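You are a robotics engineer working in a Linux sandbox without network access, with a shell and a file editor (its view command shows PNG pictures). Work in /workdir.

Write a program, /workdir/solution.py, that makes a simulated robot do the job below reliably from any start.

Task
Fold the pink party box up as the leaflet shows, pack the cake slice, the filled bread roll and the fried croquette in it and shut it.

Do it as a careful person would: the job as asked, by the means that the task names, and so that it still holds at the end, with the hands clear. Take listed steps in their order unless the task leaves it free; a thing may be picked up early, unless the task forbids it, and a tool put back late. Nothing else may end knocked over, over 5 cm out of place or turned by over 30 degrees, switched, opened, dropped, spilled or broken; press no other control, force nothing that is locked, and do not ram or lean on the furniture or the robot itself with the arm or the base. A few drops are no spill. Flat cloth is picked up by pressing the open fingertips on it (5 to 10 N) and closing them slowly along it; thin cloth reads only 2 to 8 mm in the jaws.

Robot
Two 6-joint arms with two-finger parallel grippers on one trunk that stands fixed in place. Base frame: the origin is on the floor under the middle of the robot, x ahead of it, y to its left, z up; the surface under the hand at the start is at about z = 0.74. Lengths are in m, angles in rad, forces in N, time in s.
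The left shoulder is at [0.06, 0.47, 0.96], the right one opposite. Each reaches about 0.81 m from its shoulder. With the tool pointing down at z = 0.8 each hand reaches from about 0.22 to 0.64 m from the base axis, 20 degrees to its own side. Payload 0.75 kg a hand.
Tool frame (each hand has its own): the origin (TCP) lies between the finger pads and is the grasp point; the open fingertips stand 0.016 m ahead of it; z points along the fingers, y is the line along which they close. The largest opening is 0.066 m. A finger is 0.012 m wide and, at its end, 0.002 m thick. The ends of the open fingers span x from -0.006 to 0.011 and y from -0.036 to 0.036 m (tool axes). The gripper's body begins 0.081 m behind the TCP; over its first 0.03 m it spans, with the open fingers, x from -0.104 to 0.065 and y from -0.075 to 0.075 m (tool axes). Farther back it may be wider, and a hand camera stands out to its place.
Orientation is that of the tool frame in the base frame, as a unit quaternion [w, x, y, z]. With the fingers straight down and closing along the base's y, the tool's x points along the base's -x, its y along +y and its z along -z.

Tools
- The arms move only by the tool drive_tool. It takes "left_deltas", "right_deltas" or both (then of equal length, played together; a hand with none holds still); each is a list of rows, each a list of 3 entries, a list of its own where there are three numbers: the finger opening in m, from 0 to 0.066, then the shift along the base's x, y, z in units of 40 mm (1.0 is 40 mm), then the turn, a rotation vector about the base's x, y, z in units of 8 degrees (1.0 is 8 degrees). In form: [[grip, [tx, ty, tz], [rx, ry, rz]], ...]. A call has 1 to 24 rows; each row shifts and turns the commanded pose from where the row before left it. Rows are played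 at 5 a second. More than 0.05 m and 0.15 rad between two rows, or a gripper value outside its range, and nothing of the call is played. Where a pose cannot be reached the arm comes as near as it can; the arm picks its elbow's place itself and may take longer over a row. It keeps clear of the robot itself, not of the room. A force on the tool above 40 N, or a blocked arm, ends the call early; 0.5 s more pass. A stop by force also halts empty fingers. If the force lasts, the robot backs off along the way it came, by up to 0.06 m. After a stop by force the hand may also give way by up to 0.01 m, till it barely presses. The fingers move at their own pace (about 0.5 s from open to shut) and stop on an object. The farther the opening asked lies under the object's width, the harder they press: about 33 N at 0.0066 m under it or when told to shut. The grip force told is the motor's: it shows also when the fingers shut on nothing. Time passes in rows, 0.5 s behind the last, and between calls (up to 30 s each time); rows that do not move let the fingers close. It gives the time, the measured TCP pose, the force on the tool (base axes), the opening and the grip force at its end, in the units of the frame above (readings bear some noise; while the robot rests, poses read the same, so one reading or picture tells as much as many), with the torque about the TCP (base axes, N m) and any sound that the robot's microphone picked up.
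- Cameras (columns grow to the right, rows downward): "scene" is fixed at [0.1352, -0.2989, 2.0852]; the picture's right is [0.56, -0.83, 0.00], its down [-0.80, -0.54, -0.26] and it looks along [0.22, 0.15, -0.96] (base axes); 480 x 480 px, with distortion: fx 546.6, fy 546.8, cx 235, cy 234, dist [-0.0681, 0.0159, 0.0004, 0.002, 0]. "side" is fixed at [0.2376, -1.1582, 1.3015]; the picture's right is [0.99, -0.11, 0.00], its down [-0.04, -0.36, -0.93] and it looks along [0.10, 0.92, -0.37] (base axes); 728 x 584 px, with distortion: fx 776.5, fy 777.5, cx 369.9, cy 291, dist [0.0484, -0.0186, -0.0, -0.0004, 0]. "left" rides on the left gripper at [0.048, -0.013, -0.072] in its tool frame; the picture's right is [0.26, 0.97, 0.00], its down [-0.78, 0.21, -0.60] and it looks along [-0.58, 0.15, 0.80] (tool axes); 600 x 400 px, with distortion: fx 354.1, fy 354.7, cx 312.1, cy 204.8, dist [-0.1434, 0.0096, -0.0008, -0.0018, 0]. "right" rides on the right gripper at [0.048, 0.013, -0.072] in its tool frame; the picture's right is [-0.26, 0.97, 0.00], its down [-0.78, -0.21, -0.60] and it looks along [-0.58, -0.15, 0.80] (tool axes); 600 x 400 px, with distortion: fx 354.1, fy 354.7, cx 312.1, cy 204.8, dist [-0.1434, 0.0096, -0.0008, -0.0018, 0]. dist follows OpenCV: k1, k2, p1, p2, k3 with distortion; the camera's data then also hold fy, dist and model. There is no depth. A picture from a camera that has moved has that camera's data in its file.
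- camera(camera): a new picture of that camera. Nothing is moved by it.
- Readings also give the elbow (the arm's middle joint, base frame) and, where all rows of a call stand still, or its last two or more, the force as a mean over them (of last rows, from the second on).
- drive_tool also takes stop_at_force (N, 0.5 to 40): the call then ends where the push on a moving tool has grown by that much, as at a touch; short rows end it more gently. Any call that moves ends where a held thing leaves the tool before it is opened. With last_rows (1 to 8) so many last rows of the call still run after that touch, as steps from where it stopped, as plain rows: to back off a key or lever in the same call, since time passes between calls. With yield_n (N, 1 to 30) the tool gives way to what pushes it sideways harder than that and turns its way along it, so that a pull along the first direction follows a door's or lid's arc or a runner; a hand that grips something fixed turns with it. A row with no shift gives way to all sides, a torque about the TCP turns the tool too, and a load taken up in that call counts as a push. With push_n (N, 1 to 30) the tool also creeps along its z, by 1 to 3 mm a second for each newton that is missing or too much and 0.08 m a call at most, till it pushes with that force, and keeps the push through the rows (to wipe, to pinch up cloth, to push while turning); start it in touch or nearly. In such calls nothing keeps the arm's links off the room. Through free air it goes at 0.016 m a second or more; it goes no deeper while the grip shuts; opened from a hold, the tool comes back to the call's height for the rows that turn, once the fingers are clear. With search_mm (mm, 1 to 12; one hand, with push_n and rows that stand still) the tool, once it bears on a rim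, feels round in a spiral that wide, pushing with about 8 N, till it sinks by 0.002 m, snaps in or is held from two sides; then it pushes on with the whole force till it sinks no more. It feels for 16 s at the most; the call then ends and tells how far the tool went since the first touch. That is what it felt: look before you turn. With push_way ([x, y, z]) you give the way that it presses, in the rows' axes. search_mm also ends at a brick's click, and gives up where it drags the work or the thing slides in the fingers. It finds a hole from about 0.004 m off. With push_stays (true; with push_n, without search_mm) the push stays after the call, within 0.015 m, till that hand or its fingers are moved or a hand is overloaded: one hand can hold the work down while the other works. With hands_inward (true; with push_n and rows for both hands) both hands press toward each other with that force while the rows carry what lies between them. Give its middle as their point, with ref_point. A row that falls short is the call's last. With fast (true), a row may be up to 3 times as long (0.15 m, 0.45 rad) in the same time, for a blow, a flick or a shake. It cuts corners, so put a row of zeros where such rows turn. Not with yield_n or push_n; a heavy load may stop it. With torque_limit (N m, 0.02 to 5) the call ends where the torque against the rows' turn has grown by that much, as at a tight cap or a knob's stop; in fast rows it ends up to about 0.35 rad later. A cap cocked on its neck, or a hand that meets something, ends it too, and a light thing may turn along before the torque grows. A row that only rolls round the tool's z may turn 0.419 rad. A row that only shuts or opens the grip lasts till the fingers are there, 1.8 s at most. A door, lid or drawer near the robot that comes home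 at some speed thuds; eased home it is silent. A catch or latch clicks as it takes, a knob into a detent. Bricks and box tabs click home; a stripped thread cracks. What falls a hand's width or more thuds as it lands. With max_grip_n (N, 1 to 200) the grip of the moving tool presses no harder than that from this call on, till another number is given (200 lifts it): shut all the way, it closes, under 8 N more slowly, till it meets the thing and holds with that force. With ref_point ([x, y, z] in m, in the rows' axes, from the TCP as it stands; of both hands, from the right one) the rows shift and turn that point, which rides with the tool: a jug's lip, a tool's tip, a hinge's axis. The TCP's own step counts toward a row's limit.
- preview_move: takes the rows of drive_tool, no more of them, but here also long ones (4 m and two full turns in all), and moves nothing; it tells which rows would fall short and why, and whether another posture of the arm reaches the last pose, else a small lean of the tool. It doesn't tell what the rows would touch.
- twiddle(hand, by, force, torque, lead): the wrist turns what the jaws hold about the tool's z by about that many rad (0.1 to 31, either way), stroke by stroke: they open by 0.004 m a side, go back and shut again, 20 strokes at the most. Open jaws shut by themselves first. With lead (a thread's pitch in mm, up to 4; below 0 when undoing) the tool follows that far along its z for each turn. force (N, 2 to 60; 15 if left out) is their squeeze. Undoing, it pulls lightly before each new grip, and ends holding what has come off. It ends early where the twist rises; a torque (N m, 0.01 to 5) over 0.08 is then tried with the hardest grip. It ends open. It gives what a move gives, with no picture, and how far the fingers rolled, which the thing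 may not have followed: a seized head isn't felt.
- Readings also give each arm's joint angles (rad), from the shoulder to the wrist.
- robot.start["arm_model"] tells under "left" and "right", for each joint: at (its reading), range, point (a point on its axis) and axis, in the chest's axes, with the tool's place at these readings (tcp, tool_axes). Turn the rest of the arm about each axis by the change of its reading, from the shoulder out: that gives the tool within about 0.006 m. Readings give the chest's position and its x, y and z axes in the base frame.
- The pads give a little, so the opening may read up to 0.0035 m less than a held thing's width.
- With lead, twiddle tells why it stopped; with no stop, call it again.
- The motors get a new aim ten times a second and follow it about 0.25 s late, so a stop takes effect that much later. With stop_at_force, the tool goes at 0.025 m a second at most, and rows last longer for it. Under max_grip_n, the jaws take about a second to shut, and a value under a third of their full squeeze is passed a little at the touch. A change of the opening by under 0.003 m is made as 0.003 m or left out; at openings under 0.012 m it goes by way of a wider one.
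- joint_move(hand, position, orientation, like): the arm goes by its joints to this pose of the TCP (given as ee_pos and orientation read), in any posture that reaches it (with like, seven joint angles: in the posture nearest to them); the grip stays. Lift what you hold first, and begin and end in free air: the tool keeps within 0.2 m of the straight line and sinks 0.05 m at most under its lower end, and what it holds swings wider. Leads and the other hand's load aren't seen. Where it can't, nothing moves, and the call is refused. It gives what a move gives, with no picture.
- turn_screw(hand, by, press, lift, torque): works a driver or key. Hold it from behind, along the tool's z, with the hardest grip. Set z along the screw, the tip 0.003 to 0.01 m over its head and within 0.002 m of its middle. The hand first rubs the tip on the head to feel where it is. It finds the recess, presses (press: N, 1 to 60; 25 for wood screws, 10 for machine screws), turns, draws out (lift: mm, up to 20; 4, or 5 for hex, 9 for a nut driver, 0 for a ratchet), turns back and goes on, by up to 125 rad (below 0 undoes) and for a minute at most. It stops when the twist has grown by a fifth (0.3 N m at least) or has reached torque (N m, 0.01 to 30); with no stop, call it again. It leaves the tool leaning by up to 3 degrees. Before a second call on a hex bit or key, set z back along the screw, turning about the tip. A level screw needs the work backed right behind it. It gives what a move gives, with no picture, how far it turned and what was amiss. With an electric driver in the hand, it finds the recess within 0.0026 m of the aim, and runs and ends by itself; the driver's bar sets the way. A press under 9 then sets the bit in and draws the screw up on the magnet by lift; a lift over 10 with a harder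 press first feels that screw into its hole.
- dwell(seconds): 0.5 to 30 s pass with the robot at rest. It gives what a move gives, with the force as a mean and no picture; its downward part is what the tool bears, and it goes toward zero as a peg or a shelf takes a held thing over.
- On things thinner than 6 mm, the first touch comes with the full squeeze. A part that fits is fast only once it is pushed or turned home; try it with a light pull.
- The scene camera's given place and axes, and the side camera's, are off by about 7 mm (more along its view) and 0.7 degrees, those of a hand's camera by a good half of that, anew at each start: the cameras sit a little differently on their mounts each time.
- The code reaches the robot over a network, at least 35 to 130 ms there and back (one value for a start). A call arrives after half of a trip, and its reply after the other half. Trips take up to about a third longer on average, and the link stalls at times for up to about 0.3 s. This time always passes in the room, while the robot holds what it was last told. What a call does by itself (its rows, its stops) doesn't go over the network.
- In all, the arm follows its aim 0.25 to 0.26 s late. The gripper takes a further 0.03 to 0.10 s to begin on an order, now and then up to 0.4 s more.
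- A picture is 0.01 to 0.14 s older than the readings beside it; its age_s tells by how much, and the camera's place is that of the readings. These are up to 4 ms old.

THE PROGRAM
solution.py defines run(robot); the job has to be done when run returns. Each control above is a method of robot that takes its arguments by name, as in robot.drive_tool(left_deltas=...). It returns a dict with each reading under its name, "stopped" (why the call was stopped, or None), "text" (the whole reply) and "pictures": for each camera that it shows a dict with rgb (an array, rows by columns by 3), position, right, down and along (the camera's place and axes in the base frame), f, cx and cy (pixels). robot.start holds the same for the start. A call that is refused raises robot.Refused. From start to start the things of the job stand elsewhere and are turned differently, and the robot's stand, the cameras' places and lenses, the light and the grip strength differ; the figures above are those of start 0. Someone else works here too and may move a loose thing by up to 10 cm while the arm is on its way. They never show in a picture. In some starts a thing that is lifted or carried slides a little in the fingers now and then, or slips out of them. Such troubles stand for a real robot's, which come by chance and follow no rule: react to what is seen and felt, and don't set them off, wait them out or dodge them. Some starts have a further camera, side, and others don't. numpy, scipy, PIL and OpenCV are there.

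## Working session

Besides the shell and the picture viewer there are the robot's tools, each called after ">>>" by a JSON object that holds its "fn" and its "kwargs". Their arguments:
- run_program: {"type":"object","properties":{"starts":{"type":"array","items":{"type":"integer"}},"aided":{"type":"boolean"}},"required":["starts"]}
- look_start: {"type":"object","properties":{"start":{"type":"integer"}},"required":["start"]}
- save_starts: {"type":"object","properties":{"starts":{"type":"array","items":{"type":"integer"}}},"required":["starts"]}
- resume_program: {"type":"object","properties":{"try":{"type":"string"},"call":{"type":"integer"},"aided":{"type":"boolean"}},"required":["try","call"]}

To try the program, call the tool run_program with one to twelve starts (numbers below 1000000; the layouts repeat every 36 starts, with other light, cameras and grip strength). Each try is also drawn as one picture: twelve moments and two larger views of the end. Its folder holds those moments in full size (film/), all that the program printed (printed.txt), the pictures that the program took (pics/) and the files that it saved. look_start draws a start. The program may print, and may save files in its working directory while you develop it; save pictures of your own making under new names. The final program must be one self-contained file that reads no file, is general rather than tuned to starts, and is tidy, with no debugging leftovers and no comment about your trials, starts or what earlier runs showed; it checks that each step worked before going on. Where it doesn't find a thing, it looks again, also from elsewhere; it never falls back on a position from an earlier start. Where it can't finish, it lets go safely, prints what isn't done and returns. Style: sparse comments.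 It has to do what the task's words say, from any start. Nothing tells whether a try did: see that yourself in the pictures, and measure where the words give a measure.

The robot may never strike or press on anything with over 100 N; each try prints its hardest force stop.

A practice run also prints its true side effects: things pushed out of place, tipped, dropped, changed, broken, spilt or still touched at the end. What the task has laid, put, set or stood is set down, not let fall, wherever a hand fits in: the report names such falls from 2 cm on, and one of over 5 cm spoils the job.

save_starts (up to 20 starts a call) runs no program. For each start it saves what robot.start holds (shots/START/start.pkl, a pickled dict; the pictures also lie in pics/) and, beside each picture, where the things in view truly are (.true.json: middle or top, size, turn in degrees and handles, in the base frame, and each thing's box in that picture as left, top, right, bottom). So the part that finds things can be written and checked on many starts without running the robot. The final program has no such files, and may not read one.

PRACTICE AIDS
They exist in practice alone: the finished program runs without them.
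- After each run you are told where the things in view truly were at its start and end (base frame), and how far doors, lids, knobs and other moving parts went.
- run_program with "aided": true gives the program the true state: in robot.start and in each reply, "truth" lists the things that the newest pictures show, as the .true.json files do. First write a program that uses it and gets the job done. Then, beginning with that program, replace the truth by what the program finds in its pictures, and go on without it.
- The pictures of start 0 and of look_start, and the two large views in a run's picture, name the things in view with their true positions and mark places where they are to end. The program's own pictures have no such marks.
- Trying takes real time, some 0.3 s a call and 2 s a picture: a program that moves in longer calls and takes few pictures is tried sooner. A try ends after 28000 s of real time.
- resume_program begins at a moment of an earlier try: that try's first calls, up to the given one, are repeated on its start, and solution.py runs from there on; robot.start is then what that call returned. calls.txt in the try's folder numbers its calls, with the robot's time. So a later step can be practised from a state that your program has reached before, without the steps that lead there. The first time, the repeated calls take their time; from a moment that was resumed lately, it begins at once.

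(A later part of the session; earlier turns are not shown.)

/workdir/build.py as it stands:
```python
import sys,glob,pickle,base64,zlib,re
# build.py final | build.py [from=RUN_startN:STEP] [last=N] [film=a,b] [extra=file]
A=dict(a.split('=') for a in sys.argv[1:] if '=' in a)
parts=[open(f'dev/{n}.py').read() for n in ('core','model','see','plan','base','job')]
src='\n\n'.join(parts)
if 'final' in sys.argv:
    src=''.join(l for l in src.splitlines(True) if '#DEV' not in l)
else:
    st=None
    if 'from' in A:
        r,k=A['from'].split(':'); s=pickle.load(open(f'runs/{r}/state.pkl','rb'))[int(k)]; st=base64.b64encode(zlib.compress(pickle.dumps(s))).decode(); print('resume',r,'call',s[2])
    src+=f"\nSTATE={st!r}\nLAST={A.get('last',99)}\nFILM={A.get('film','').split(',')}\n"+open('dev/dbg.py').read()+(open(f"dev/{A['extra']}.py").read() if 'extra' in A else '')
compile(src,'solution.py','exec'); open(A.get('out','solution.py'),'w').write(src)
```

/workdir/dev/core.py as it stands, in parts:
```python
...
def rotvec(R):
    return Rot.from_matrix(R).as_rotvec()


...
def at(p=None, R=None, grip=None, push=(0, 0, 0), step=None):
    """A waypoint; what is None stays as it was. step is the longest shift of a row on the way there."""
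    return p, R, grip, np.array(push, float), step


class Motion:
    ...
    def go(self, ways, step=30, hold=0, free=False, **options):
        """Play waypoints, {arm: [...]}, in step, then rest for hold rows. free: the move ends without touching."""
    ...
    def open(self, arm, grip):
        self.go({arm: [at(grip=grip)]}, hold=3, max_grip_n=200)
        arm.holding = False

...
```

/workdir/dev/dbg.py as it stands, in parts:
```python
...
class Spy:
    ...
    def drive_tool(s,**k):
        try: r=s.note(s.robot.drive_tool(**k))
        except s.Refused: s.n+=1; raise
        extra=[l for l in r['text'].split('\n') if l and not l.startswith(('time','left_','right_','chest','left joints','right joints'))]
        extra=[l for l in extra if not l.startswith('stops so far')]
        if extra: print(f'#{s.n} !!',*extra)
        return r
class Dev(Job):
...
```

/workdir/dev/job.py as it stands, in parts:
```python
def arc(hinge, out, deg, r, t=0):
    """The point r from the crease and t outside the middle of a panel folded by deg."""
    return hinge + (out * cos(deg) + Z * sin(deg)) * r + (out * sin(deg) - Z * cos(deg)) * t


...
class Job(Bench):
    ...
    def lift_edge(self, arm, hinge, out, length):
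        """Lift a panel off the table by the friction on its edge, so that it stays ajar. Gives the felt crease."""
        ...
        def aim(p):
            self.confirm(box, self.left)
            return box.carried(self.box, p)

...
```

>>> {"fn": "resume_program", "kwargs": {"try": "096_start133", "call": 373, "aided": true}}

```text
start 133: the program ran to its end; ended at 958 s after 67 calls; force stops 0; side effects: cajita lid is still touched; picture: runs/100_start133/film.png
truly, at the start (base frame, m): pink party box middle [0.433, 0.354, 0.741], turned 8.0 degrees; cake slice middle [0.477, -0.02, 0.754], turned 1.0 degrees; pink party box inside top [0.433, 0.356, 0.743], turned 8.0 degrees; filled bread roll middle [0.484, -0.132, 0.754], turned -93.0 degrees; fried croquette middle [0.607, -0.107, 0.75], turned -111.0 degrees; pink party box left front ear middle [0.337, 0.247, 0.741], turned to -0.0 degrees (shut 90.0, open 0.0); pink party box left side middle [0.324, 0.338, 0.741], turned to -0.0 degrees (shut 90.0, open 0.0); pink party box front wall middle [0.447, 0.259, 0.741], turned to -0.0 degrees (shut 90.0, open 0.0); pink party box wall top middle [0.452, 0.227, 0.741], turned to -0.0 degrees (shut 90.0, open 0.0); pink party box inner wall middle [0.456, 0.196, 0.741], turned to -0.0 degrees (shut 90.0, open 0.0); pink party box left back ear middle [0.311, 0.43, 0.741], turned to 0.0 degrees (shut 90.0, open 0.0); pink party box back wall middle [0.42, 0.449, 0.741], turned to -0.0 degrees (shut 90.0, open 0.0); pink party box right front ear middle [0.556, 0.278, 0.741], turned to -0.0 degrees (shut 90.0, open 0.0); pink party box right side middle [0.543, 0.37, 0.741], turned to -0.0 degrees (shut 90.0, open 0.0);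 pink party box right back ear middle [0.529, 0.462, 0.741], turned to 0.0 degrees (shut 90.0, open 0.0); pink party box left lid wing middle [0.309, 0.528, 0.741], turned to 0.0 degrees (shut 90.0, open 0.0)
truly, at the end (base frame, m): pink party box middle [0.4, -0.123, 0.742], turned 3.0 degrees; cake slice middle [0.594, -0.284, 0.754], turned 0.0 degrees; filled bread roll middle [0.4, -0.285, 0.754], turned -87.0 degrees; fried croquette middle [0.498, -0.285, 0.75], turned -45.0 degrees; pink party box back wall middle [0.395, -0.027, 0.741], turned to -0.0 degrees (shut 90.0, open 0.0); pink party box lid flap middle [0.386, 0.149, 0.742], turned to -0.0 degrees (shut 90.0, open 0.0); pink party box lid middle [0.391, 0.063, 0.741], turned to 0.1 degrees (shut 90.0, open 0.0); pink party box right back ear middle [0.449, -0.058, 0.77], turned to 92.1 degrees (shut 90.0, open 0.0); pink party box right lid wing middle [0.463, 0.07, 0.762], turned to 101.1 degrees (shut 90.0, open 0.0); pink party box left back ear middle [0.345, -0.064, 0.77], turned to 93.0 degrees (shut 90.0, open 0.0); pink party box left lid wing middle [0.318, 0.062, 0.762], turned to 101.2 degrees (shut 90.0, open 0.0); pink party box right side middle [0.482, -0.118, 0.771], turned to 90.7 degrees (shut 90.0, open 0.0); pink party box left side middle [0.319, -0.127, 0.771], turned to 90.1 degrees (shut 90.0, open 0.0); pink party box inner wall middle [0.404, -0.182, 0.77], turned to 85.4 degrees (shut 90.0, open 0.0); pink party box front wall middle [0.404, -0.189, 0.771], turned to 89.5 degrees (shut 90.0, open 0.0); pink party box wall top middle [0.404, -0.186, 0.799], turned to 93.9 degrees (shut 90.0, open 0.0)
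truly, parts that move: pink party box left front ear turns from 90 (shut) to 0 (open) degrees: -0 at the start, -0 to -0 on the way, -0 at the end; pink party box left side turns from 90 (shut) to 0 (open) degrees: -0 at the start, -0 to 90.1 on the way, 90.1 at the end; pink party box front wall turns from 90 (shut) to 0 (open) degrees: -0 at the start, -0 to 89.5 on the way, 89.5 at the end; pink party box wall top turns from 90 (shut) to 0 (open) degrees: -0 at the start, -0 to 93.9 on the way, 93.9 at the end; pink party box inner wall turns from 90 (shut) to 0 (open) degrees: -0 at the start, -0 to 85.4 on the way, 85.4 at the end; pink party box left back ear turns from 90 (shut) to 0 (open) degrees: 0 at the start, 0 to 93 on the way, 93 at the end; pink party box back wall turns from 90 (shut) to 0 (open) degrees: -0 at the start, -0.1 to -0 on the way, -0 at the end; pink party box right front ear turns from 90 (shut) to 0 (open) degrees: -0 at the start, -0 to -0 on the way, -0 at the end
 cpu 10
```

```bash
cd /workdir && grep '>>>' runs/100_start133/log.txt | sort -s -k2,2
```

```text
>>> A out -0.6 z -0.6 lf 0.6 lid 0.1 | out -20.1 z 20.3 lf -0.0 lid 0.1
>>> A out -17.3 z 3.0 lf -0.0 lid 0.1 | out -19.6 z 20.1 lf -0.0 lid 0.1
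>>> A out -16.8 z 3.1 lf -0.0 lid 0.1 | out -20.1 z 21.8 lf -0.0 lid 0.1
>>> A out -18.2 z 5.7 lf -0.0 lid 0.1 | out -20.0 z 20.9 lf -0.0 lid 0.1
>>> B out -0.4 z -1.0 lf 0.2 lid 0.1 | out -1.5 z 13.5 lf 10.5 lid 2.1
>>> B out -0.1 z -0.8 lf 0.3 lid 0.1 | out -21.0 z 19.3 lf 0.0 lid 0.1
>>> B out -18.6 z 3.0 lf -0.0 lid 0.1 | out -20.8 z 20.1 lf -0.0 lid 0.1
>>> B out -16.9 z 4.3 lf -0.0 lid 0.1 | out -19.1 z 20.7 lf -0.0 lid 0.1
>>> C out -0.2 z -1.9 lf 0.2 lid 0.1 | out -1.6 z 13.1 lf 11.5 lid 1.8
>>> C out -0.2 z -1.6 lf 0.1 lid 0.1 | out -1.5 z 14.0 lf 12.5 lid 1.8
>>> C out 0.3 z -0.9 lf 1.2 lid 0.1 | out -1.3 z 13.7 lf 12.3 lid 1.9
>>> C out -18.1 z 2.4 lf -0.0 lid 0.1 | out -21.0 z 21.2 lf -0.0 lid 0.1
>>> D out -0.2 z -2.0 lf 0.2 lid 0.1 | out -1.5 z 13.9 lf 11.7 lid 2.1
>>> D out -0.1 z -0.9 lf 0.9 lid 0.1 | out -1.3 z 14.6 lf 11.4 lid 2.3
>>> D out 0.1 z -1.5 lf 0.6 lid 0.1 | out -1.3 z 14.7 lf 11.5 lid 2.3
>>> D out 0.3 z -1.3 lf 1.0 lid 0.1 | out -1.5 z 13.9 lf 13.0 lid 1.8
>>> E out -0.1 z -1.3 lf 0.9 lid 0.1 | out -1.4 z 13.4 lf 12.2 lid 1.8
>>> E out -13.3 z 1.9 lf -0.0 lid 0.1 | out -19.6 z 20.5 lf -0.0 lid 0.1
>>> E out -16.5 z 4.0 lf -0.0 lid 0.1 | out -19.7 z 21.4 lf -0.0 lid 0.1
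>>> E out -17.4 z 3.1 lf -0.0 lid 0.1 | out -20.0 z 21.1 lf -0.0 lid 0.1
```

```bash
cd /workdir && cat > dev/e20.py <<'EOF'
def _lift(self, arm, hinge, out, length):
    edge, force = arc(hinge, out, 0, length, 1.5), 10
    sg=np.sign(out@arm.R[:,1]); cs=[np.array([k,sg*33,0]) for k in (-6,6)]; c=min(cs,key=lambda c:(arm.R@c)@out); R0=arm.aim()[1]
    e0=edge+R0@c
    def rep():
        d=arm.tip+arm.R@c-e0; T=self.robot.cur; g=lambda n:T.get(n,{}).get('now')
        return 'out %.1f z %.1f lf %s lid %s'%(d@out,d[2],g('lid flap'),g('lid'))
    for rnd in range(6):
      for tag,dn,step,light,ramp,far in (('D',2,2,1,[(5,1)]*3+[(5,10)],10),('F',1.2,1.5,1.5,[(3,1.5),(5,1.5),(5,1.5),(5,4),(5,7),(5,10)],8),
             ('G',2,1.5,2,[(3,2),(4,2),(4,3),(4,4),(4,5),(4,7),(4,10)],8),('H',2,1,3,[(2,3),(4,3),(5,3),(5,6),(5,10)],7)):
        self.go({arm: [at(edge + out * far + Z * 3, step=5), at(edge + out * far, push=-Z * dn, step=3),
                       at(edge, push=-Z * dn - out * light, step=step)]+[at(push=-Z*a-out*b) for a,b in ramp]}); a=rep()
        self.go({arm: [at(push=-Z * k - out * force) for k in (2.5, 0)] +
                      [at(arc(hinge, out, a, length, 1.5), push=-out * force) for a in (2, 6, 14, 18)]}); print('>>>',tag,a,'|',rep())
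        self.go({arm: [at(arc(hinge, out, 14, length+14, 1.5)),at(edge + out * 10 + Z * 15, step=5)]})
    raise SystemExit
Dev.lift_edge=_lift
EOF
python3 build.py from=096_start133:12 extra=e20
cat > /tmp/m.py <<'EOF'
import glob,re,numpy as np,collections
S=collections.defaultdict(list)
for f in glob.glob('runs/0[89][0-6]_*/log.txt')+glob.glob('runs/07[3-7]_*/log.txt'):
    step=None;k=0
    for l in open(f):
        if l.startswith('==='): step=int(l.split()[2])
        m=re.match(r'\s+#\d+ (\w+) \w:e=\[(.*?)\]',l)
        if m:
            k=k+1 if m[1]=='lift_edge' else 0
            if k==1:
                e=np.array(m[2].split(),float); S[step].append({2:e[0],3:-e[0],10:e[0],11:-e[0],12:e[1]}[step])
for s in sorted(S): print(s,len(S[s]),sorted(collections.Counter(map(int,S[s])).items()))
EOF
python3 /tmp/m.py
```

```text
resume 096_start133 call 373Traceback (most recent call last):
  File "/tmp/m.py", line 11, in <module>
    e=np.array(m[2].split(),float); S[step].append({2:e[0],3:-e[0],10:e[0],11:-e[0],12:e[1]}[step])
                                                   ~~~~~~~~~~~~~~~~~~~~~~~~~~~~~~~~~~~~~~~~~^^^^^^
KeyError: 8
```

>>> {"fn": "resume_program", "kwargs": {"try": "096_start133", "call": 373, "aided": true}}

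```text
start 133: the program ran to its end; ended at 995 s after 79 calls; force stops 0; side effects: cajita lid is still touched; picture: runs/101_start133/film.png
truly, at the start (base frame, m): pink party box middle [0.433, 0.354, 0.741], turned 8.0 degrees; cake slice middle [0.477, -0.02, 0.754], turned 1.0 degrees; pink party box inside top [0.433, 0.356, 0.743], turned 8.0 degrees; filled bread roll middle [0.484, -0.132, 0.754], turned -93.0 degrees; fried croquette middle [0.607, -0.107, 0.75], turned -111.0 degrees; pink party box left front ear middle [0.337, 0.247, 0.741], turned to -0.0 degrees (shut 90.0, open 0.0); pink party box left side middle [0.324, 0.338, 0.741], turned to -0.0 degrees (shut 90.0, open 0.0); pink party box front wall middle [0.447, 0.259, 0.741], turned to -0.0 degrees (shut 90.0, open 0.0); pink party box wall top middle [0.452, 0.227, 0.741], turned to -0.0 degrees (shut 90.0, open 0.0); pink party box inner wall middle [0.456, 0.196, 0.741], turned to -0.0 degrees (shut 90.0, open 0.0); pink party box left back ear middle [0.311, 0.43, 0.741], turned to 0.0 degrees (shut 90.0, open 0.0); pink party box back wall middle [0.42, 0.449, 0.741], turned to -0.0 degrees (shut 90.0, open 0.0); pink party box right front ear middle [0.556, 0.278, 0.741], turned to -0.0 degrees (shut 90.0, open 0.0); pink party box right side middle [0.543, 0.37, 0.741], turned to -0.0 degrees (shut 90.0, open 0.0); pink party box right back ear middle [0.529, 0.462, 0.741], turned to 0.0 degrees (shut 90.0, open 0.0); pink party box left lid wing middle [0.309, 0.528, 0.741], turned to 0.0 degrees (shut 90.0, open 0.0)
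truly, at the end (base frame, m): pink party box middle [0.4, -0.123, 0.742], turned 3.0 degrees; cake slice middle [0.594, -0.284, 0.754], turned 0.0 degrees; filled bread roll middle [0.4, -0.285, 0.754], turned -87.0 degrees; fried croquette middle [0.498, -0.285, 0.75], turned -45.0 degrees; pink party box back wall middle [0.395, -0.027, 0.741], turned to -0.1 degrees (shut 90.0, open 0.0); pink party box lid flap middle [0.386, 0.149, 0.742], turned to -0.0 degrees (shut 90.0, open 0.0); pink party box lid middle [0.39, 0.063, 0.741], turned to 0.1 degrees (shut 90.0, open 0.0); pink party box right back ear middle [0.449, -0.058, 0.77], turned to 92.1 degrees (shut 90.0, open 0.0); pink party box right lid wing middle [0.463, 0.07, 0.762], turned to 101.2 degrees (shut 90.0, open 0.0); pink party box left back ear middle [0.345, -0.064, 0.77], turned to 93.0 degrees (shut 90.0, open 0.0); pink party box left lid wing middle [0.317, 0.062, 0.762], turned to 101.2 degrees (shut 90.0, open 0.0); pink party box right side middle [0.481, -0.119, 0.771], turned to 90.7 degrees (shut 90.0, open 0.0); pink party box left side middle [0.319, -0.127, 0.771], turned to 90.1 degrees (shut 90.0, open 0.0); pink party box inner wall middle [0.404, -0.183, 0.77], turned to 85.4 degrees (shut 90.0, open 0.0); pink party box front wall middle [0.404, -0.19, 0.771], turned to 89.5 degrees (shut 90.0, open 0.0); pink party box wall top middle [0.404, -0.186, 0.799], turned to 93.9 degrees (shut 90.0, open 0.0)
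truly, parts that move: pink party box left front ear turns from 90 (shut) to 0 (open) degrees: -0 at the start, -0 to -0 on the way, -0 at the end; pink party box left side turns from 90 (shut) to 0 (open) degrees: -0 at the start, -0 to 90.1 on the way, 90.1 at the end; pink party box front wall turns from 90 (shut) to 0 (open) degrees: -0 at the start, -0 to 89.5 on the way, 89.5 at the end; pink party box wall top turns from 90 (shut) to 0 (open) degrees: -0 at the start, -0 to 93.9 on the way, 93.9 at the end; pink party box inner wall turns from 90 (shut) to 0 (open) degrees: -0 at the start, -0 to 85.4 on the way, 85.4 at the end; pink party box left back ear turns from 90 (shut) to 0 (open) degrees: 0 at the start, 0 to 93 on the way, 93 at the end; pink party box back wall turns from 90 (shut) to 0 (open) degrees: -0 at the start, -0.1 to -0 on the way, -0.1 at the end; pink party box right front ear turns from 90 (shut) to 0 (open) degrees: -0 at the start, -0 to -0 on the way, -0 at the end
 cpu 8
```

```bash
cd /workdir && grep '>>>' runs/101_start133/log.txt | sort -s -k2,2
```

```text
>>> D out -0.1 z -1.7 lf 0.8 lid 0.1 | out -1.1 z 14.7 lf 9.0 lid 3.3
>>> D out 0.2 z -1.4 lf 0.7 lid 0.1 | out -1.2 z 14.0 lf 9.7 lid 2.7
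>>> D out 0.1 z -0.4 lf -0.0 lid 0.1 | out -20.2 z 21.4 lf -0.0 lid 0.1
>>> D out 0.2 z -2.2 lf 0.1 lid 0.1 | out -0.9 z 14.4 lf 11.4 lid 2.4
>>> D out -15.7 z 2.5 lf -0.0 lid 0.1 | out -20.4 z 21.0 lf -0.0 lid 0.1
>>> D out -15.6 z 3.1 lf -0.0 lid 0.1 | out -19.8 z 21.8 lf -0.0 lid 0.1
>>> F out -16.3 z 3.3 lf -0.0 lid 0.1 | out -19.0 z 19.5 lf -0.0 lid 0.1
>>> F out -15.6 z 3.6 lf -0.0 lid 0.1 | out -20.2 z 21.0 lf -0.0 lid 0.1
>>> F out -17.5 z 2.0 lf -0.0 lid 0.1 | out -19.7 z 20.6 lf -0.0 lid 0.1
>>> F out -17.1 z 2.8 lf -0.0 lid 0.1 | out -20.1 z 20.8 lf -0.0 lid 0.1
>>> F out -17.4 z 3.1 lf -0.0 lid 0.1 | out -20.7 z 22.1 lf -0.0 lid 0.1
>>> F out -16.4 z 4.2 lf -0.0 lid 0.1 | out -19.9 z 22.9 lf -0.0 lid 0.1
>>> G out -16.4 z 2.0 lf -0.0 lid 0.1 | out -19.6 z 20.0 lf -0.0 lid 0.1
>>> G out -16.1 z 3.4 lf -0.0 lid 0.1 | out -19.9 z 20.1 lf -0.0 lid 0.1
>>> G out -14.5 z 1.7 lf -0.0 lid 0.1 | out -19.4 z 21.6 lf -0.0 lid 0.1
>>> G out -18.0 z 3.4 lf -0.0 lid 0.1 | out -20.5 z 21.7 lf -0.0 lid 0.1
>>> G out -16.8 z 4.4 lf -0.0 lid 0.1 | out -20.5 z 21.7 lf -0.0 lid 0.1
>>> G out -16.4 z 3.6 lf -0.0 lid 0.1 | out -20.6 z 22.9 lf -0.0 lid 0.1
>>> H out -16.4 z 1.7 lf -0.0 lid 0.1 | out -19.5 z 20.3 lf -0.0 lid 0.1
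>>> H out -15.7 z 2.0 lf -0.0 lid 0.1 | out -19.4 z 20.7 lf -0.0 lid 0.1
>>> H out -15.8 z 1.6 lf -0.0 lid 0.1 | out -20.1 z 20.9 lf -0.0 lid 0.1
>>> H out -17.5 z 3.6 lf -0.0 lid 0.1 | out -20.6 z 21.7 lf -0.0 lid 0.1
>>> H out -16.6 z 3.3 lf -0.0 lid 0.1 | out -19.8 z 22.4 lf -0.0 lid 0.1
>>> H out -16.9 z 3.9 lf -0.0 lid 0.1 | out -20.3 z 22.4 lf -0.0 lid 0.1
```

```bash
cd /workdir && cat > dev/e20.py <<'EOF'
def _lift(self, arm, hinge, out, length):
    edge, force = arc(hinge, out, 0, length, 1.5), 10
    sg=np.sign(out@arm.R[:,1]); cs=[np.array([k,sg*33,0]) for k in (-6,6)]; c=min(cs,key=lambda c:(arm.R@c)@out); R0=arm.aim()[1]
    e0=edge+R0@c
    def rep(full=False):
        d=arm.tip+arm.R@c-e0; T=self.robot.cur; g=lambda n:T.get(n,{}).get('now')
        return '%5.1f z%5.1f'%(d@out,d[2])+(' lf %s lid %s'%(g('lid flap'),g('lid')) if full else '')
    for rnd in range(5):
      for tag,dn,dn1,light,dn2 in (('I',2.5,2.5,3,2.5),('J',2.5,2.5,4.5,5),('K',2.5,2.5,3,6),('L',3,1.2,3,5)):
        self.go({arm: [at(edge + out * 10 + Z * 3, step=5), at(edge + out * 10, push=-Z * dn, step=3),at(push=-Z*dn),at(push=-Z*dn1),
                       at(edge, push=-Z * dn1 - out * light, step=4)]}); a=rep()
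        self.go({arm: [at(push=-Z*dn2-out*light)]}); b=rep()
        self.go({arm: [at(push=-Z * dn2 - out * force)]}); c_=rep()
        self.go({arm: [at(push=-Z * k - out * force) for k in (dn2/2, 0)] +
                      [at(arc(hinge, out, a, length, 1.5), push=-out * force) for a in (2, 6, 14, 18)]}); print('>>>',tag,a,'|',b,'|',c_,'|',rep(True))
        self.go({arm: [at(arc(hinge, out, 14, length+14, 1.5)),at(edge + out * 10 + Z * 15, step=5)]})
    raise SystemExit
Dev.lift_edge=_lift
EOF
python3 build.py from=096_start133:12 extra=e20
sed -i 's/if k==1:/if k==1 and step!=8:/' /tmp/m.py; python3 /tmp/m.py
```

```text
resume 096_start133 call 373
2 53 [(0, 2), (1, 8), (2, 17), (3, 16), (4, 4), (5, 4), (6, 2)]
3 53 [(-2, 5), (-1, 4), (0, 19), (1, 15), (2, 10)]
10 51 [(1, 11), (2, 17), (3, 13), (4, 9), (5, 1)]
11 51 [(-3, 1), (-2, 4), (-1, 13), (0, 21), (1, 11), (2, 1)]
12 60 [(-24, 1), (-2, 1), (-1, 6), (0, 20), (1, 22), (2, 8), (3, 2)]
```

>>> {"fn": "resume_program", "kwargs": {"try": "096_start133", "call": 373, "aided": true}}

```text
start 133: the program ran to its end; ended at 979 s after 107 calls; force stops 0; side effects: cajita lid is still touched; picture: runs/102_start133/film.png
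truly, at the start (base frame, m): pink party box middle [0.433, 0.354, 0.741], turned 8.0 degrees; cake slice middle [0.477, -0.02, 0.754], turned 1.0 degrees; pink party box inside top [0.433, 0.356, 0.743], turned 8.0 degrees; filled bread roll middle [0.484, -0.132, 0.754], turned -93.0 degrees; fried croquette middle [0.607, -0.107, 0.75], turned -111.0 degrees; pink party box left front ear middle [0.337, 0.247, 0.741], turned to -0.0 degrees (shut 90.0, open 0.0); pink party box left side middle [0.324, 0.338, 0.741], turned to -0.0 degrees (shut 90.0, open 0.0); pink party box front wall middle [0.447, 0.259, 0.741], turned to -0.0 degrees (shut 90.0, open 0.0); pink party box wall top middle [0.452, 0.227, 0.741], turned to -0.0 degrees (shut 90.0, open 0.0); pink party box inner wall middle [0.456, 0.196, 0.741], turned to -0.0 degrees (shut 90.0, open 0.0); pink party box left back ear middle [0.311, 0.43, 0.741], turned to 0.0 degrees (shut 90.0, open 0.0); pink party box back wall middle [0.42, 0.449, 0.741], turned to -0.0 degrees (shut 90.0, open 0.0); pink party box right front ear middle [0.556, 0.278, 0.741], turned to -0.0 degrees (shut 90.0, open 0.0); pink party box right side middle [0.543, 0.37, 0.741], turned to -0.0 degrees (shut 90.0, open 0.0); pink party box right back ear middle [0.529, 0.462, 0.741], turned to 0.0 degrees (shut 90.0, open 0.0); pink party box left lid wing middle [0.309, 0.528, 0.741], turned to 0.0 degrees (shut 90.0, open 0.0)
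truly, at the end (base frame, m): pink party box middle [0.401, -0.123, 0.742], turned 3.0 degrees; cake slice middle [0.594, -0.284, 0.754], turned 0.0 degrees; filled bread roll middle [0.4, -0.285, 0.754], turned -87.0 degrees; fried croquette middle [0.498, -0.285, 0.75], turned -45.0 degrees; pink party box back wall middle [0.396, -0.027, 0.741], turned to -0.0 degrees (shut 90.0, open 0.0); pink party box lid flap middle [0.387, 0.149, 0.742], turned to -0.0 degrees (shut 90.0, open 0.0); pink party box lid middle [0.392, 0.063, 0.741], turned to 0.1 degrees (shut 90.0, open 0.0); pink party box right back ear middle [0.45, -0.058, 0.77], turned to 92.1 degrees (shut 90.0, open 0.0); pink party box right lid wing middle [0.464, 0.07, 0.762], turned to 101.1 degrees (shut 90.0, open 0.0); pink party box left back ear middle [0.346, -0.064, 0.77], turned to 93.0 degrees (shut 90.0, open 0.0); pink party box left lid wing middle [0.319, 0.063, 0.762], turned to 101.2 degrees (shut 90.0, open 0.0); pink party box right side middle [0.482, -0.118, 0.771], turned to 90.7 degrees (shut 90.0, open 0.0); pink party box left side middle [0.32, -0.127, 0.771], turned to 90.1 degrees (shut 90.0, open 0.0); pink party box inner wall middle [0.404, -0.182, 0.77], turned to 85.4 degrees (shut 90.0, open 0.0); pink party box front wall middle [0.405, -0.189, 0.771], turned to 89.5 degrees (shut 90.0, open 0.0); pink party box wall top middle [0.404, -0.186, 0.799], turned to 93.9 degrees (shut 90.0, open 0.0)
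truly, parts that move: pink party box left front ear turns from 90 (shut) to 0 (open) degrees: -0 at the start, -0 to -0 on the way, -0 at the end; pink party box left side turns from 90 (shut) to 0 (open) degrees: -0 at the start, -0 to 90.1 on the way, 90.1 at the end; pink party box front wall turns from 90 (shut) to 0 (open) degrees: -0 at the start, -0 to 89.5 on the way, 89.5 at the end; pink party box wall top turns from 90 (shut) to 0 (open) degrees: -0 at the start, -0 to 93.9 on the way, 93.9 at the end; pink party box inner wall turns from 90 (shut) to 0 (open) degrees: -0 at the start, -0 to 85.4 on the way, 85.4 at the end; pink party box left back ear turns from 90 (shut) to 0 (open) degrees: 0 at the start, 0 to 93 on the way, 93 at the end; pink party box back wall turns from 90 (shut) to 0 (open) degrees: -0 at the start, -0.1 to -0 on the way, -0 at the end; pink party box right front ear turns from 90 (shut) to 0 (open) degrees: -0 at the start, -0 to -0 on the way, -0 at the end
 cpu 10
```

```bash
cd /workdir && grep '>>>' runs/102_start133/log.txt | sort -s -k2,2
```

```text
>>> I  -0.3 z -1.2 |  -0.4 z -1.3 |  -0.6 z -0.7 |  -1.7 z 13.0 lf 12.5 lid 1.3
>>> I   0.0 z -1.1 |  -0.1 z -1.1 |  -0.4 z -0.9 | -20.9 z 20.1 lf -0.0 lid 0.1
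>>> I  -0.2 z -1.3 |  -0.2 z -1.3 |  -0.4 z -0.8 |  -1.7 z 13.8 lf 12.7 lid 1.6
>>> I  -0.1 z -1.5 |  -0.1 z -1.5 |  -0.0 z -1.3 |  -1.4 z 13.0 lf 13.0 lid 1.2
>>> I  -4.4 z  1.0 |  -4.7 z  0.9 | -17.6 z  2.4 | -20.9 z 20.4 lf -0.0 lid 0.1
>>> J  -0.1 z -1.2 |   0.1 z -2.2 |  -0.2 z -1.5 |  -1.5 z 12.3 lf 11.9 lid 1.5
>>> J  -5.4 z  0.9 |  -5.9 z  0.6 | -16.3 z  3.0 | -19.2 z 20.0 lf -0.0 lid 0.1
>>> J  -6.9 z  1.4 |  -6.6 z  0.3 | -17.0 z  1.9 | -20.6 z 19.0 lf -0.0 lid 0.1
>>> J   0.1 z -1.3 |   0.5 z -2.2 |   0.0 z -1.8 |  -1.5 z 13.2 lf 13.0 lid 1.5
>>> J   0.1 z -1.0 |   0.1 z -1.4 |  -0.1 z -1.1 |  -1.4 z 12.7 lf 12.9 lid 1.1
>>> K   0.0 z -0.5 |   0.4 z -2.0 |  -0.2 z -1.8 |  -1.7 z 13.2 lf 13.0 lid 1.6
>>> K   0.1 z -0.6 |   0.4 z -2.1 |  -0.1 z -1.9 |  -1.5 z 13.4 lf 12.4 lid 1.8
>>> K   0.0 z -1.1 |   0.4 z -2.3 |  -0.1 z -2.1 |  -1.5 z 13.2 lf 11.1 lid 2.1
>>> K   0.4 z -0.1 |   0.6 z -2.1 |   0.1 z -1.5 |  -1.4 z 12.4 lf 12.5 lid 1.3
>>> K   0.0 z -1.3 |   0.1 z -1.7 |  -0.1 z -2.0 |  -1.5 z 13.9 lf 12.8 lid 1.8
>>> L  -4.9 z  1.0 |  -5.8 z  0.3 | -16.0 z  1.4 | -20.3 z 18.5 lf -0.0 lid 0.1
>>> L  -5.5 z  1.4 |  -4.6 z  0.4 | -16.1 z  1.8 | -19.9 z 19.2 lf -0.0 lid 0.1
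>>> L  -4.8 z  0.9 |  -5.3 z  0.7 | -17.2 z  1.9 | -20.1 z 20.4 lf -0.0 lid 0.1
>>> L  -5.4 z  1.5 |  -4.9 z  0.4 | -17.4 z  1.5 | -20.2 z 20.0 lf -0.0 lid 0.1
>>> L  -5.2 z  2.3 |  -4.9 z  0.5 | -17.0 z  2.1 | -21.0 z 20.3 lf -0.0 lid 0.1
```

```bash
cd /workdir && cat > dev/e20.py <<'EOF'
def _lift(self, arm, hinge, out, length):
    edge, force = arc(hinge, out, 0, length, 1.5), 10
    sg=np.sign(out@arm.R[:,1]); cs=[np.array([k,sg*33,0]) for k in (-6,6)]; c=min(cs,key=lambda c:(arm.R@c)@out); R0=arm.aim()[1]
    e0=edge+R0@c; z0=[0]
    def rep(full=False):
        d=arm.tip+arm.R@c-e0
        return '%5.1f %5.1f'%(d@out,d[2]-z0[0])
    for rnd in range(ROUNDS):
      for tag,dn,deep,light in VARS:
        self.go({arm: [at(edge + out * 10 + Z * 3, step=5), at(edge + out * 10, push=-Z * 5, step=3)]})
        z0[0]=(arm.tip+arm.R@c-e0)[2]; low=np.r_[edge[:2],arm.tip[2]]
        if tag=='A':
            self.go({arm: [at(edge + out * 10 + Z * 8, step=5)]})
            self.go({arm: [at(edge + out * 10 + Z * 3, step=5), at(edge + out * 10, push=-Z * 2.5, step=3),
                       at(edge, push=-Z * 2.5 - out * 3, step=4), at(push=-Z * 2.5 - out * force)]}); a=b=rep(); dn2=2.5
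        else:
            self.go({arm: [at(low + out * 10, push=-Z * dn), at(low-out*deep, push=-Z * dn - out * light, step=3)]}); a=rep(); dn2=5
            self.go({arm: [at(low,push=-Z*dn2-out*3),at(push=-Z*dn2-out*3),at(push=-Z*dn2-out*3),at(push=-Z * dn2 - out * force)]}); b=rep()
        self.go({arm: [at(push=-Z * k - out * force) for k in (dn2/2, 0)] +
                      [at(arc(hinge, out, a, length, 1.5), push=-out * force) for a in (2, 6, 14)]})
        print('>>>',tag,arm.name[0],np.round(out[:2]).astype(int).tolist(),'floor %4.1f'%z0[0],'|',a,'|',b,'|',rep(),'OK' if (arm.tip-edge)@out>-8 else 'FAIL')
        self.go({arm: [at(arc(hinge, out, 10, length+14, 1.5)),at(edge + out * 10 + Z * 15, step=5)]})
    if STOP: raise SystemExit
    return Job.lift_edge(self,arm,hinge,out,length)
Dev.lift_edge=_lift
ROUNDS=4; STOP=True
VARS=(('M',0.5,6,0),('N',1.2,6,0),('O',1.5,3,1.5),('P',2.5,0,3))
EOF
python3 build.py from=096_start133:12 extra=e20
```

```text
resume 096_start133 call 373
```

>>> {"fn": "resume_program", "kwargs": {"try": "096_start133", "call": 373, "aided": true}}

```text
start 133: the program ran to its end; ended at 962 s after 87 calls; force stops 0; side effects: cajita lid is still touched; picture: runs/103_start133/film.png
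truly, at the start (base frame, m): pink party box middle [0.433, 0.354, 0.741], turned 8.0 degrees; cake slice middle [0.477, -0.02, 0.754], turned 1.0 degrees; pink party box inside top [0.433, 0.356, 0.743], turned 8.0 degrees; filled bread roll middle [0.484, -0.132, 0.754], turned -93.0 degrees; fried croquette middle [0.607, -0.107, 0.75], turned -111.0 degrees; pink party box left front ear middle [0.337, 0.247, 0.741], turned to -0.0 degrees (shut 90.0, open 0.0); pink party box left side middle [0.324, 0.338, 0.741], turned to -0.0 degrees (shut 90.0, open 0.0); pink party box front wall middle [0.447, 0.259, 0.741], turned to -0.0 degrees (shut 90.0, open 0.0); pink party box wall top middle [0.452, 0.227, 0.741], turned to -0.0 degrees (shut 90.0, open 0.0); pink party box inner wall middle [0.456, 0.196, 0.741], turned to -0.0 degrees (shut 90.0, open 0.0); pink party box left back ear middle [0.311, 0.43, 0.741], turned to 0.0 degrees (shut 90.0, open 0.0); pink party box back wall middle [0.42, 0.449, 0.741], turned to -0.0 degrees (shut 90.0, open 0.0); pink party box right front ear middle [0.556, 0.278, 0.741], turned to -0.0 degrees (shut 90.0, open 0.0); pink party box right side middle [0.543, 0.37, 0.741], turned to -0.0 degrees (shut 90.0, open 0.0); pink party box right back ear middle [0.529, 0.462, 0.741], turned to 0.0 degrees (shut 90.0, open 0.0); pink party box left lid wing middle [0.309, 0.528, 0.741], turned to 0.0 degrees (shut 90.0, open 0.0)
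truly, at the end (base frame, m): pink party box middle [0.401, -0.123, 0.742], turned 3.0 degrees; cake slice middle [0.594, -0.284, 0.754], turned 0.0 degrees; filled bread roll middle [0.4, -0.285, 0.754], turned -87.0 degrees; fried croquette middle [0.498, -0.285, 0.75], turned -45.0 degrees; pink party box back wall middle [0.395, -0.028, 0.741], turned to -0.1 degrees (shut 90.0, open 0.0); pink party box lid flap middle [0.386, 0.148, 0.742], turned to -0.0 degrees (shut 90.0, open 0.0); pink party box lid middle [0.39, 0.063, 0.741], turned to 0.1 degrees (shut 90.0, open 0.0); pink party box right back ear middle [0.449, -0.058, 0.77], turned to 92.1 degrees (shut 90.0, open 0.0); pink party box right lid wing middle [0.463, 0.07, 0.762], turned to 101.1 degrees (shut 90.0, open 0.0); pink party box left back ear middle [0.345, -0.064, 0.77], turned to 93.0 degrees (shut 90.0, open 0.0); pink party box left lid wing middle [0.317, 0.062, 0.762], turned to 101.2 degrees (shut 90.0, open 0.0); pink party box right side middle [0.482, -0.119, 0.771], turned to 90.7 degrees (shut 90.0, open 0.0); pink party box left side middle [0.319, -0.128, 0.771], turned to 90.1 degrees (shut 90.0, open 0.0); pink party box inner wall middle [0.404, -0.183, 0.77], turned to 85.4 degrees (shut 90.0, open 0.0); pink party box front wall middle [0.404, -0.19, 0.771], turned to 89.5 degrees (shut 90.0, open 0.0); pink party box wall top middle [0.404, -0.187, 0.799], turned to 93.9 degrees (shut 90.0, open 0.0)
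truly, parts that move: pink party box left front ear turns from 90 (shut) to 0 (open) degrees: -0 at the start, -0 to -0 on the way, -0 at the end; pink party box left side turns from 90 (shut) to 0 (open) degrees: -0 at the start, -0 to 90.1 on the way, 90.1 at the end; pink party box front wall turns from 90 (shut) to 0 (open) degrees: -0 at the start, -0 to 89.5 on the way, 89.5 at the end; pink party box wall top turns from 90 (shut) to 0 (open) degrees: -0 at the start, -0 to 93.9 on the way, 93.9 at the end; pink party box inner wall turns from 90 (shut) to 0 (open) degrees: -0 at the start, -0 to 85.4 on the way, 85.4 at the end; pink party box left back ear turns from 90 (shut) to 0 (open) degrees: 0 at the start, 0 to 93 on the way, 93 at the end; pink party box back wall turns from 90 (shut) to 0 (open) degrees: -0 at the start, -0.1 to -0 on the way, -0.1 at the end; pink party box right front ear turns from 90 (shut) to 0 (open) degrees: -0 at the start, -0 to -0 on the way, -0 at the end
 cpu 10
```

```bash
cd /workdir && grep '>>>' runs/103_start133/log.txt | sort -s -k2,2
```

```text
>>> M l [0, 1] floor -2.4 |   0.2   0.1 |  -0.2   0.3 |  -1.3  13.2 OK
>>> M l [0, 1] floor -2.5 |  -0.0   0.5 |  -0.2   0.6 |  -1.0  14.7 OK
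>>> M l [0, 1] floor -1.9 |  -2.3   2.7 | -19.7   3.4 | -22.3  19.7 FAIL
>>> M l [0, 1] floor -2.5 |   0.4   0.9 |   0.4   0.6 |  -1.0  15.6 OK
>>> N l [0, 1] floor -2.4 |   0.2   0.2 |  -0.2   0.3 |  -1.4  13.8 OK
>>> N l [0, 1] floor -2.3 |   0.2   0.0 |   0.2  -0.1 |  -1.3  13.7 OK
>>> N l [0, 1] floor -1.2 |  -4.9   1.6 | -16.7   2.9 | -20.2  18.4 FAIL
>>> N l [0, 1] floor -1.7 |  -5.4   2.5 | -17.7   3.8 | -21.0  19.8 FAIL
>>> O l [0, 1] floor -2.4 |   0.0   0.1 |  -0.0   0.7 |  -1.3  13.2 OK
>>> O l [0, 1] floor -2.5 |   0.2   1.0 |   0.1   0.2 |  -1.0  14.5 OK
>>> O l [0, 1] floor -1.9 |   0.5   0.3 |   0.2  -0.5 |  -0.8  14.2 OK
>>> O l [0, 1] floor -1.1 |  -6.6   2.2 | -20.1   3.4 | -21.2  19.6 FAIL
>>> P l [0, 1] floor -2.3 |   0.1   0.1 |  -0.1   0.1 |  -1.1  11.6 OK
>>> P l [0, 1] floor -1.0 |   0.5   0.4 |   0.4  -1.1 |  -1.1  12.8 OK
>>> P l [0, 1] floor -1.5 |   0.3   0.1 |   0.3  -0.8 |  -1.0  13.1 OK
>>> P l [0, 1] floor -1.0 |  -6.0   2.7 | -18.7   4.1 | -22.4  20.9 FAIL
```

```bash
cd /workdir && sed -n '8,200p' runs/103_start133/log.txt | cut -c1-110 | sed -n '1,12p;48,100p'; tail -3 runs/103_start133/calls.txt | cut -c1-600
```

```text
  #381 _lift l:e=[-3  2 -3] F=[-2  0  8] g=66 |
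  #382 _lift l:e=[1 6 0] F=[-8  8  5] g=66 |
  #383 _lift l:e=[1 0 0] F=[-4 11 -2] g=66 |
  #384 _lift l:e=[ 1  0 -1] F=[ 2  9 -4] g=66 | lf=12
>>> M l [0, 1] floor -2.4 |   0.2   0.1 |  -0.2   0.3 |  -1.3  13.2 OK
  #385 _lift l:e=[ 1  1 -1] F=[ 0  0 -4] g=66 | lf=-0
  #386 _lift l:e=[ 0  2 -2] F=[2 0 7] g=66 |
  #387 _lift l:e=[1 6 0] F=[-8  8  5] g=66 |
  #388 _lift l:e=[1 0 0] F=[-2 10 -1] g=66 |
  #389 _lift l:e=[2 0 0] F=[-1 10 -4] g=66 | lf=12
>>> N l [0, 1] floor -2.4 |   0.2   0.2 |  -0.2   0.3 |  -1.4  13.8 OK
  #390 _lift l:e=[ 2  1 -1] F=[ 1  1 -4] g=66 | lf=-0
  #420 _lift l:e=[0 0 0] F=[ 0  1 -4] g=66 | lf=-0
  #421 _lift l:e=[-2  1 -2] F=[ 1 -1  4] g=66 |
  #422 _lift l:e=[1 4 3] F=[-5  6  3] g=66 |
  #423 _lift l:e=[ -9 -20   4] F=[ 1  1 -1] g=66 |
  #424 _lift l:e=[ -9 -21   7] F=[-1  0 -4] g=66 |
>>> M l [0, 1] floor -1.9 |  -2.3   2.7 | -19.7   3.4 | -22.3  19.7 FAIL
  #425 _lift l:e=[ 0 -1  1] F=[ 1  0 -4] g=66 |
  #426 _lift l:e=[-2  2 -1] F=[0 0 2] g=66 |
  #427 _lift l:e=[1 1 2] F=[-5  4  2] g=66 |
  #428 _lift l:e=[-10 -17   4] F=[ 0  2 -3] g=66 |
  #429 _lift l:e=[ -7 -19   6] F=[ 0  0 -3] g=66 |
>>> N l [0, 1] floor -1.2 |  -4.9   1.6 | -16.7   2.9 | -20.2  18.4 FAIL
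  #430 _lift l:e=[ 1 -2  1] F=[ 1  1 -5] g=66 |
  #431 _lift l:e=[-2  1 -2] F=[ 1 -1  3] g=66 |
  #432 _lift l:e=[0 3 0] F=[-8  9  3] g=66 |
  #433 _lift l:e=[0 0 0] F=[ 3  7 -3] g=66 |
  #434 _lift l:e=[1 0 0] F=[ 0  8 -4] g=66 | lf=11
>>> O l [0, 1] floor -1.9 |   0.5   0.3 |   0.2  -0.5 |  -0.8  14.2 OK
  #435 _lift l:e=[ 1 -1  1] F=[ 1  1 -4] g=66 | lf=-0
  #436 _lift l:e=[-2  1 -2] F=[1 0 2] g=66 |
  #437 _lift l:e=[-1  0  0] F=[-4  6  4] g=66 |
  #438 _lift l:e=[-1  0 -1] F=[-3 11 -2] g=66 |
  #439 _lift l:e=[0 0 0] F=[ 1  9 -5] g=66 | lf=13
>>> P l [0, 1] floor -1.5 |   0.3   0.1 |   0.3  -0.8 |  -1.0  13.1 OK
  #440 _lift l:e=[ 0 -2  2] F=[ 0  2 -3] g=66 | lf=-0
  #441 _lift l:e=[-2  0 -3] F=[1 0 4] g=66 |
  #442 _lift l:e=[1 6 1] F=[-8 10  3] g=66 |
  #443 _lift l:e=[1 0 1] F=[-2 12 -3] g=66 |
  #444 _lift l:e=[1 0 1] F=[ 0 10 -5] g=66 | lf=12
>>> M l [0, 1] floor -2.5 |   0.4   0.9 |   0.4   0.6 |  -1.0  15.6 OK
  #445 _lift l:e=[-1 -2  2] F=[ 0  0 -4] g=66 | lf=-0
  #446 _lift l:e=[-2  0 -2] F=[ 0 -1  2] g=66 |
  #447 _lift l:e=[0 1 3] F=[-6  5  3] g=66 |
  #448 _lift l:e=[ -9 -18   5] F=[-1  1 -2] g=66 |
  #449 _lift l:e=[ -7 -20   7] F=[ 0  1 -4] g=66 |
>>> N l [0, 1] floor -1.7 |  -5.4   2.5 | -17.7   3.8 | -21.0  19.8 FAIL
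  #450 _lift l:e=[ 0 -1  1] F=[ 0  0 -4] g=66 |
  #451 _lift l:e=[-2  0 -1] F=[ 0 -1  2] g=66 |
  #452 _lift l:e=[-1 -4  2] F=[-5  5  2] g=66 |
  #453 _lift l:e=[ -8 -20   4] F=[ 2 -1 -4] g=66 |
  #454 _lift l:e=[ -8 -20   7] F=[ 0  0 -4] g=66 |
>>> O l [0, 1] floor -1.1 |  -6.6   2.2 | -20.1   3.4 | -21.2  19.6 FAIL
  #455 _lift l:e=[ 0 -1  2] F=[ 0  1 -5] g=66 |
  #456 _lift l:e=[-2  0 -1] F=[1 0 2] g=66 | box=401,-123,3
  #457 _lift l:e=[-4 -6  3] F=[-6  4  2] g=66 |
  #458 _lift l:e=[ -9 -19   5] F=[-1  0 -2] g=66 |
  #459 _lift l:e=[ -7 -21   9] F=[ 2 -2 -4] g=66 |
>>> P l [0, 1] floor -1.0 |  -6.0   2.7 | -18.7   4.1 | -22.4  20.9 FAIL
  #460 _lift l:e=[ 1 -1  4] F=[ 2  1 -4] g=66 |
458 958.8 s drive_tool
459 960.4 s drive_tool
460 961.8 s drive_tool
```

```bash
cd /workdir && cat > dev/e21.py <<'EOF'
def _lift(self, arm, hinge, out, length):
    edge = arc(hinge, out, 0, length, 1.5); home_=edge+out*10+Z*30
    def rep(tag):
        self.go({arm:[at(home_+Z*15+out*10),at(home_,step=5)]},hold=2)
        print('>>>',tag,np.round(arm.tip-home_,1),np.round(rotvec(arm.R@arm.aim()[1].T)/D,2),self.robot.last['time'])
    rep('start')
    for i in range(2):
        for k in range(3):
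            self.robot.drive_tool(left_deltas=[[0.066,[0,0,0.0044],[0,0,0]]]*23+[[0.066,[0,0,-0.1012],[0,0,0]]])
        rep('small rows')
    for i in range(2):
        for k in range(3):
            self.robot.drive_tool(left_deltas=[[0.066,[0,0,0],[0.0044,0,0]]]*23+[[0.066,[0,0,0],[-0.1012,0,0]]])
        rep('small turns')
    for i in range(2):
        for k in range(4):
            self.go({arm:[at(push=-Z*5),at(push=-Z*5-out*10)]}); self.go({arm:[at(home_+Z*10,push=-out*10)]}); self.go({arm:[at(home_)]})
        rep('free push')
    for i in range(3):
        for k in range(4):
            self.go({arm:[at(edge+out*10,push=-Z*8)]}); self.go({arm:[at(home_)]})
        rep('press')
    for i in range(2):
        self.robot.robot.dwell(seconds=30); rep('dwell')
    raise SystemExit
Dev.lift_edge=_lift
EOF
python3 build.py from=096_start133:12 extra=e21
```

```text
resume 096_start133 call 373
```

>>> {"fn": "resume_program", "kwargs": {"try": "096_start133", "call": 373, "aided": true}}

```text
start 133: the program ran to its end; ended at 1033 s after 81 calls; force stops 0; side effects: cajita lid is still touched; picture: runs/104_start133/film.png
truly, at the start (base frame, m): pink party box middle [0.433, 0.354, 0.741], turned 8.0 degrees; cake slice middle [0.477, -0.02, 0.754], turned 1.0 degrees; pink party box inside top [0.433, 0.356, 0.743], turned 8.0 degrees; filled bread roll middle [0.484, -0.132, 0.754], turned -93.0 degrees; fried croquette middle [0.607, -0.107, 0.75], turned -111.0 degrees; pink party box left front ear middle [0.337, 0.247, 0.741], turned to -0.0 degrees (shut 90.0, open 0.0); pink party box left side middle [0.324, 0.338, 0.741], turned to -0.0 degrees (shut 90.0, open 0.0); pink party box front wall middle [0.447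, 0.259, 0.741], turned to -0.0 degrees (shut 90.0, open 0.0); pink party box wall top middle [0.452, 0.227, 0.741], turned to -0.0 degrees (shut 90.0, open 0.0); pink party box inner wall middle [0.456, 0.196, 0.741], turned to -0.0 degrees (shut 90.0, open 0.0); pink party box left back ear middle [0.311, 0.43, 0.741], turned to 0.0 degrees (shut 90.0, open 0.0); pink party box back wall middle [0.42, 0.449, 0.741], turned to -0.0 degrees (shut 90.0, open 0.0); pink party box right front ear middle [0.556, 0.278, 0.741], turned to -0.0 degrees (shut 90.0, open 0.0); pink party box right side middle [0.543, 0.37, 0.741], turned to -0.0 degrees (shut 90.0, open 0.0); pink party box right back ear middle [0.529, 0.462, 0.741], turned to 0.0 degrees (shut 90.0, open 0.0); pink party box left lid wing middle [0.309, 0.528, 0.741], turned to 0.0 degrees (shut 90.0, open 0.0)
truly, at the end (base frame, m): pink party box middle [0.401, -0.121, 0.742], turned 3.0 degrees; cake slice middle [0.594, -0.284, 0.754], turned 0.0 degrees; filled bread roll middle [0.4, -0.285, 0.754], turned -87.0 degrees; fried croquette middle [0.498, -0.285, 0.75], turned -45.0 degrees; pink party box back wall middle [0.396, -0.025, 0.741], turned to -0.0 degrees (shut 90.0, open 0.0); pink party box lid flap middle [0.387, 0.151, 0.742], turned to 0.1 degrees (shut 90.0, open 0.0); pink party box lid middle [0.391, 0.065, 0.741], turned to 0.1 degrees (shut 90.0, open 0.0); pink party box right back ear middle [0.45, -0.056, 0.77], turned to 92.1 degrees (shut 90.0, open 0.0); pink party box right lid wing middle [0.464, 0.072, 0.762], turned to 101.2 degrees (shut 90.0, open 0.0); pink party box left back ear middle [0.346, -0.062, 0.77], turned to 93.0 degrees (shut 90.0, open 0.0); pink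 party box left lid wing middle [0.318, 0.064, 0.762], turned to 101.3 degrees (shut 90.0, open 0.0); pink party box right side middle [0.482, -0.117, 0.771], turned to 90.7 degrees (shut 90.0, open 0.0); pink party box left side middle [0.32, -0.125, 0.771], turned to 90.1 degrees (shut 90.0, open 0.0); pink party box inner wall middle [0.405, -0.181, 0.77], turned to 85.4 degrees (shut 90.0, open 0.0); pink party box front wall middle [0.405, -0.188, 0.771], turned to 89.5 degrees (shut 90.0, open 0.0); pink party box wall top middle [0.405, -0.184, 0.799], turned to 93.8 degrees (shut 90.0, open 0.0)
truly, parts that move: pink party box left front ear turns from 90 (shut) to 0 (open) degrees: -0 at the start, -0 to -0 on the way, -0 at the end; pink party box left side turns from 90 (shut) to 0 (open) degrees: -0 at the start, -0 to 90.1 on the way, 90.1 at the end; pink party box front wall turns from 90 (shut) to 0 (open) degrees: -0 at the start, -0 to 89.5 on the way, 89.5 at the end; pink party box wall top turns from 90 (shut) to 0 (open) degrees: -0 at the start, -0 to 93.9 on the way, 93.8 at the end; pink party box inner wall turns from 90 (shut) to 0 (open) degrees: -0 at the start, -0 to 85.4 on the way, 85.4 at the end; pink party box left back ear turns from 90 (shut) to 0 (open) degrees: 0 at the start, 0 to 93 on the way, 93 at the end; pink party box back wall turns from 90 (shut) to 0 (open) degrees: -0 at the start, -0 to -0 on the way, -0 at the end; pink party box right front ear turns from 90 (shut) to 0 (open) degrees: -0 at the start, -0 to -0 on the way, -0 at the end
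 cpu 10
```

```bash
cd /workdir && grep '>>>' runs/104_start133/log.txt; tail -3 runs/104_start133/log.txt
```

```text
>>> start [ 1.5 -0.3  0.5] [-0.2  0.1  0.3] 837.6
>>> small rows [1.4 0.5 2.2] [-0.1 -0.   0.2] 855.8
>>> small rows [1.6 0.2 4.3] [ 0.  -0.   0.2] 873.8
>>> small turns [1.  0.1 4.8] [ 0.1 -0.1  0.1] 892.1
>>> small turns [ 1.3 -0.2  4.6] [ 0.6 -0.1  0.3] 910.3
>>> free push [1.4 0.5 4.1] [0.6 0.  0.4] 924.4
>>> free push [0.6 0.1 5.2] [0.5 0.  0.3] 938.4
>>> press [0.7 0.9 5.3] [ 0.7 -0.1  0.2] 948.4
>>> press [0.5 0.7 5.2] [ 0.7 -0.1  0.2] 958.2
>>> press [0.9 1.8 4.3] [ 0.7 -0.2 -0.1] 968.0
>>> dwell [0.3 2.2 5. ] [ 0.7 -0.1  0.5] 1000.6
>>> dwell [0.3 2.2 5.3] [ 0.7 -0.   0. ] 1033.1
>>> dwell [0.3 2.2 5. ] [ 0.7 -0.1  0.5] 1000.6
  #452 rep l:e=[0 2 5] F=[-5  4  2] g=66 |
>>> dwell [0.3 2.2 5.3] [ 0.7 -0.   0. ] 1033.1
```

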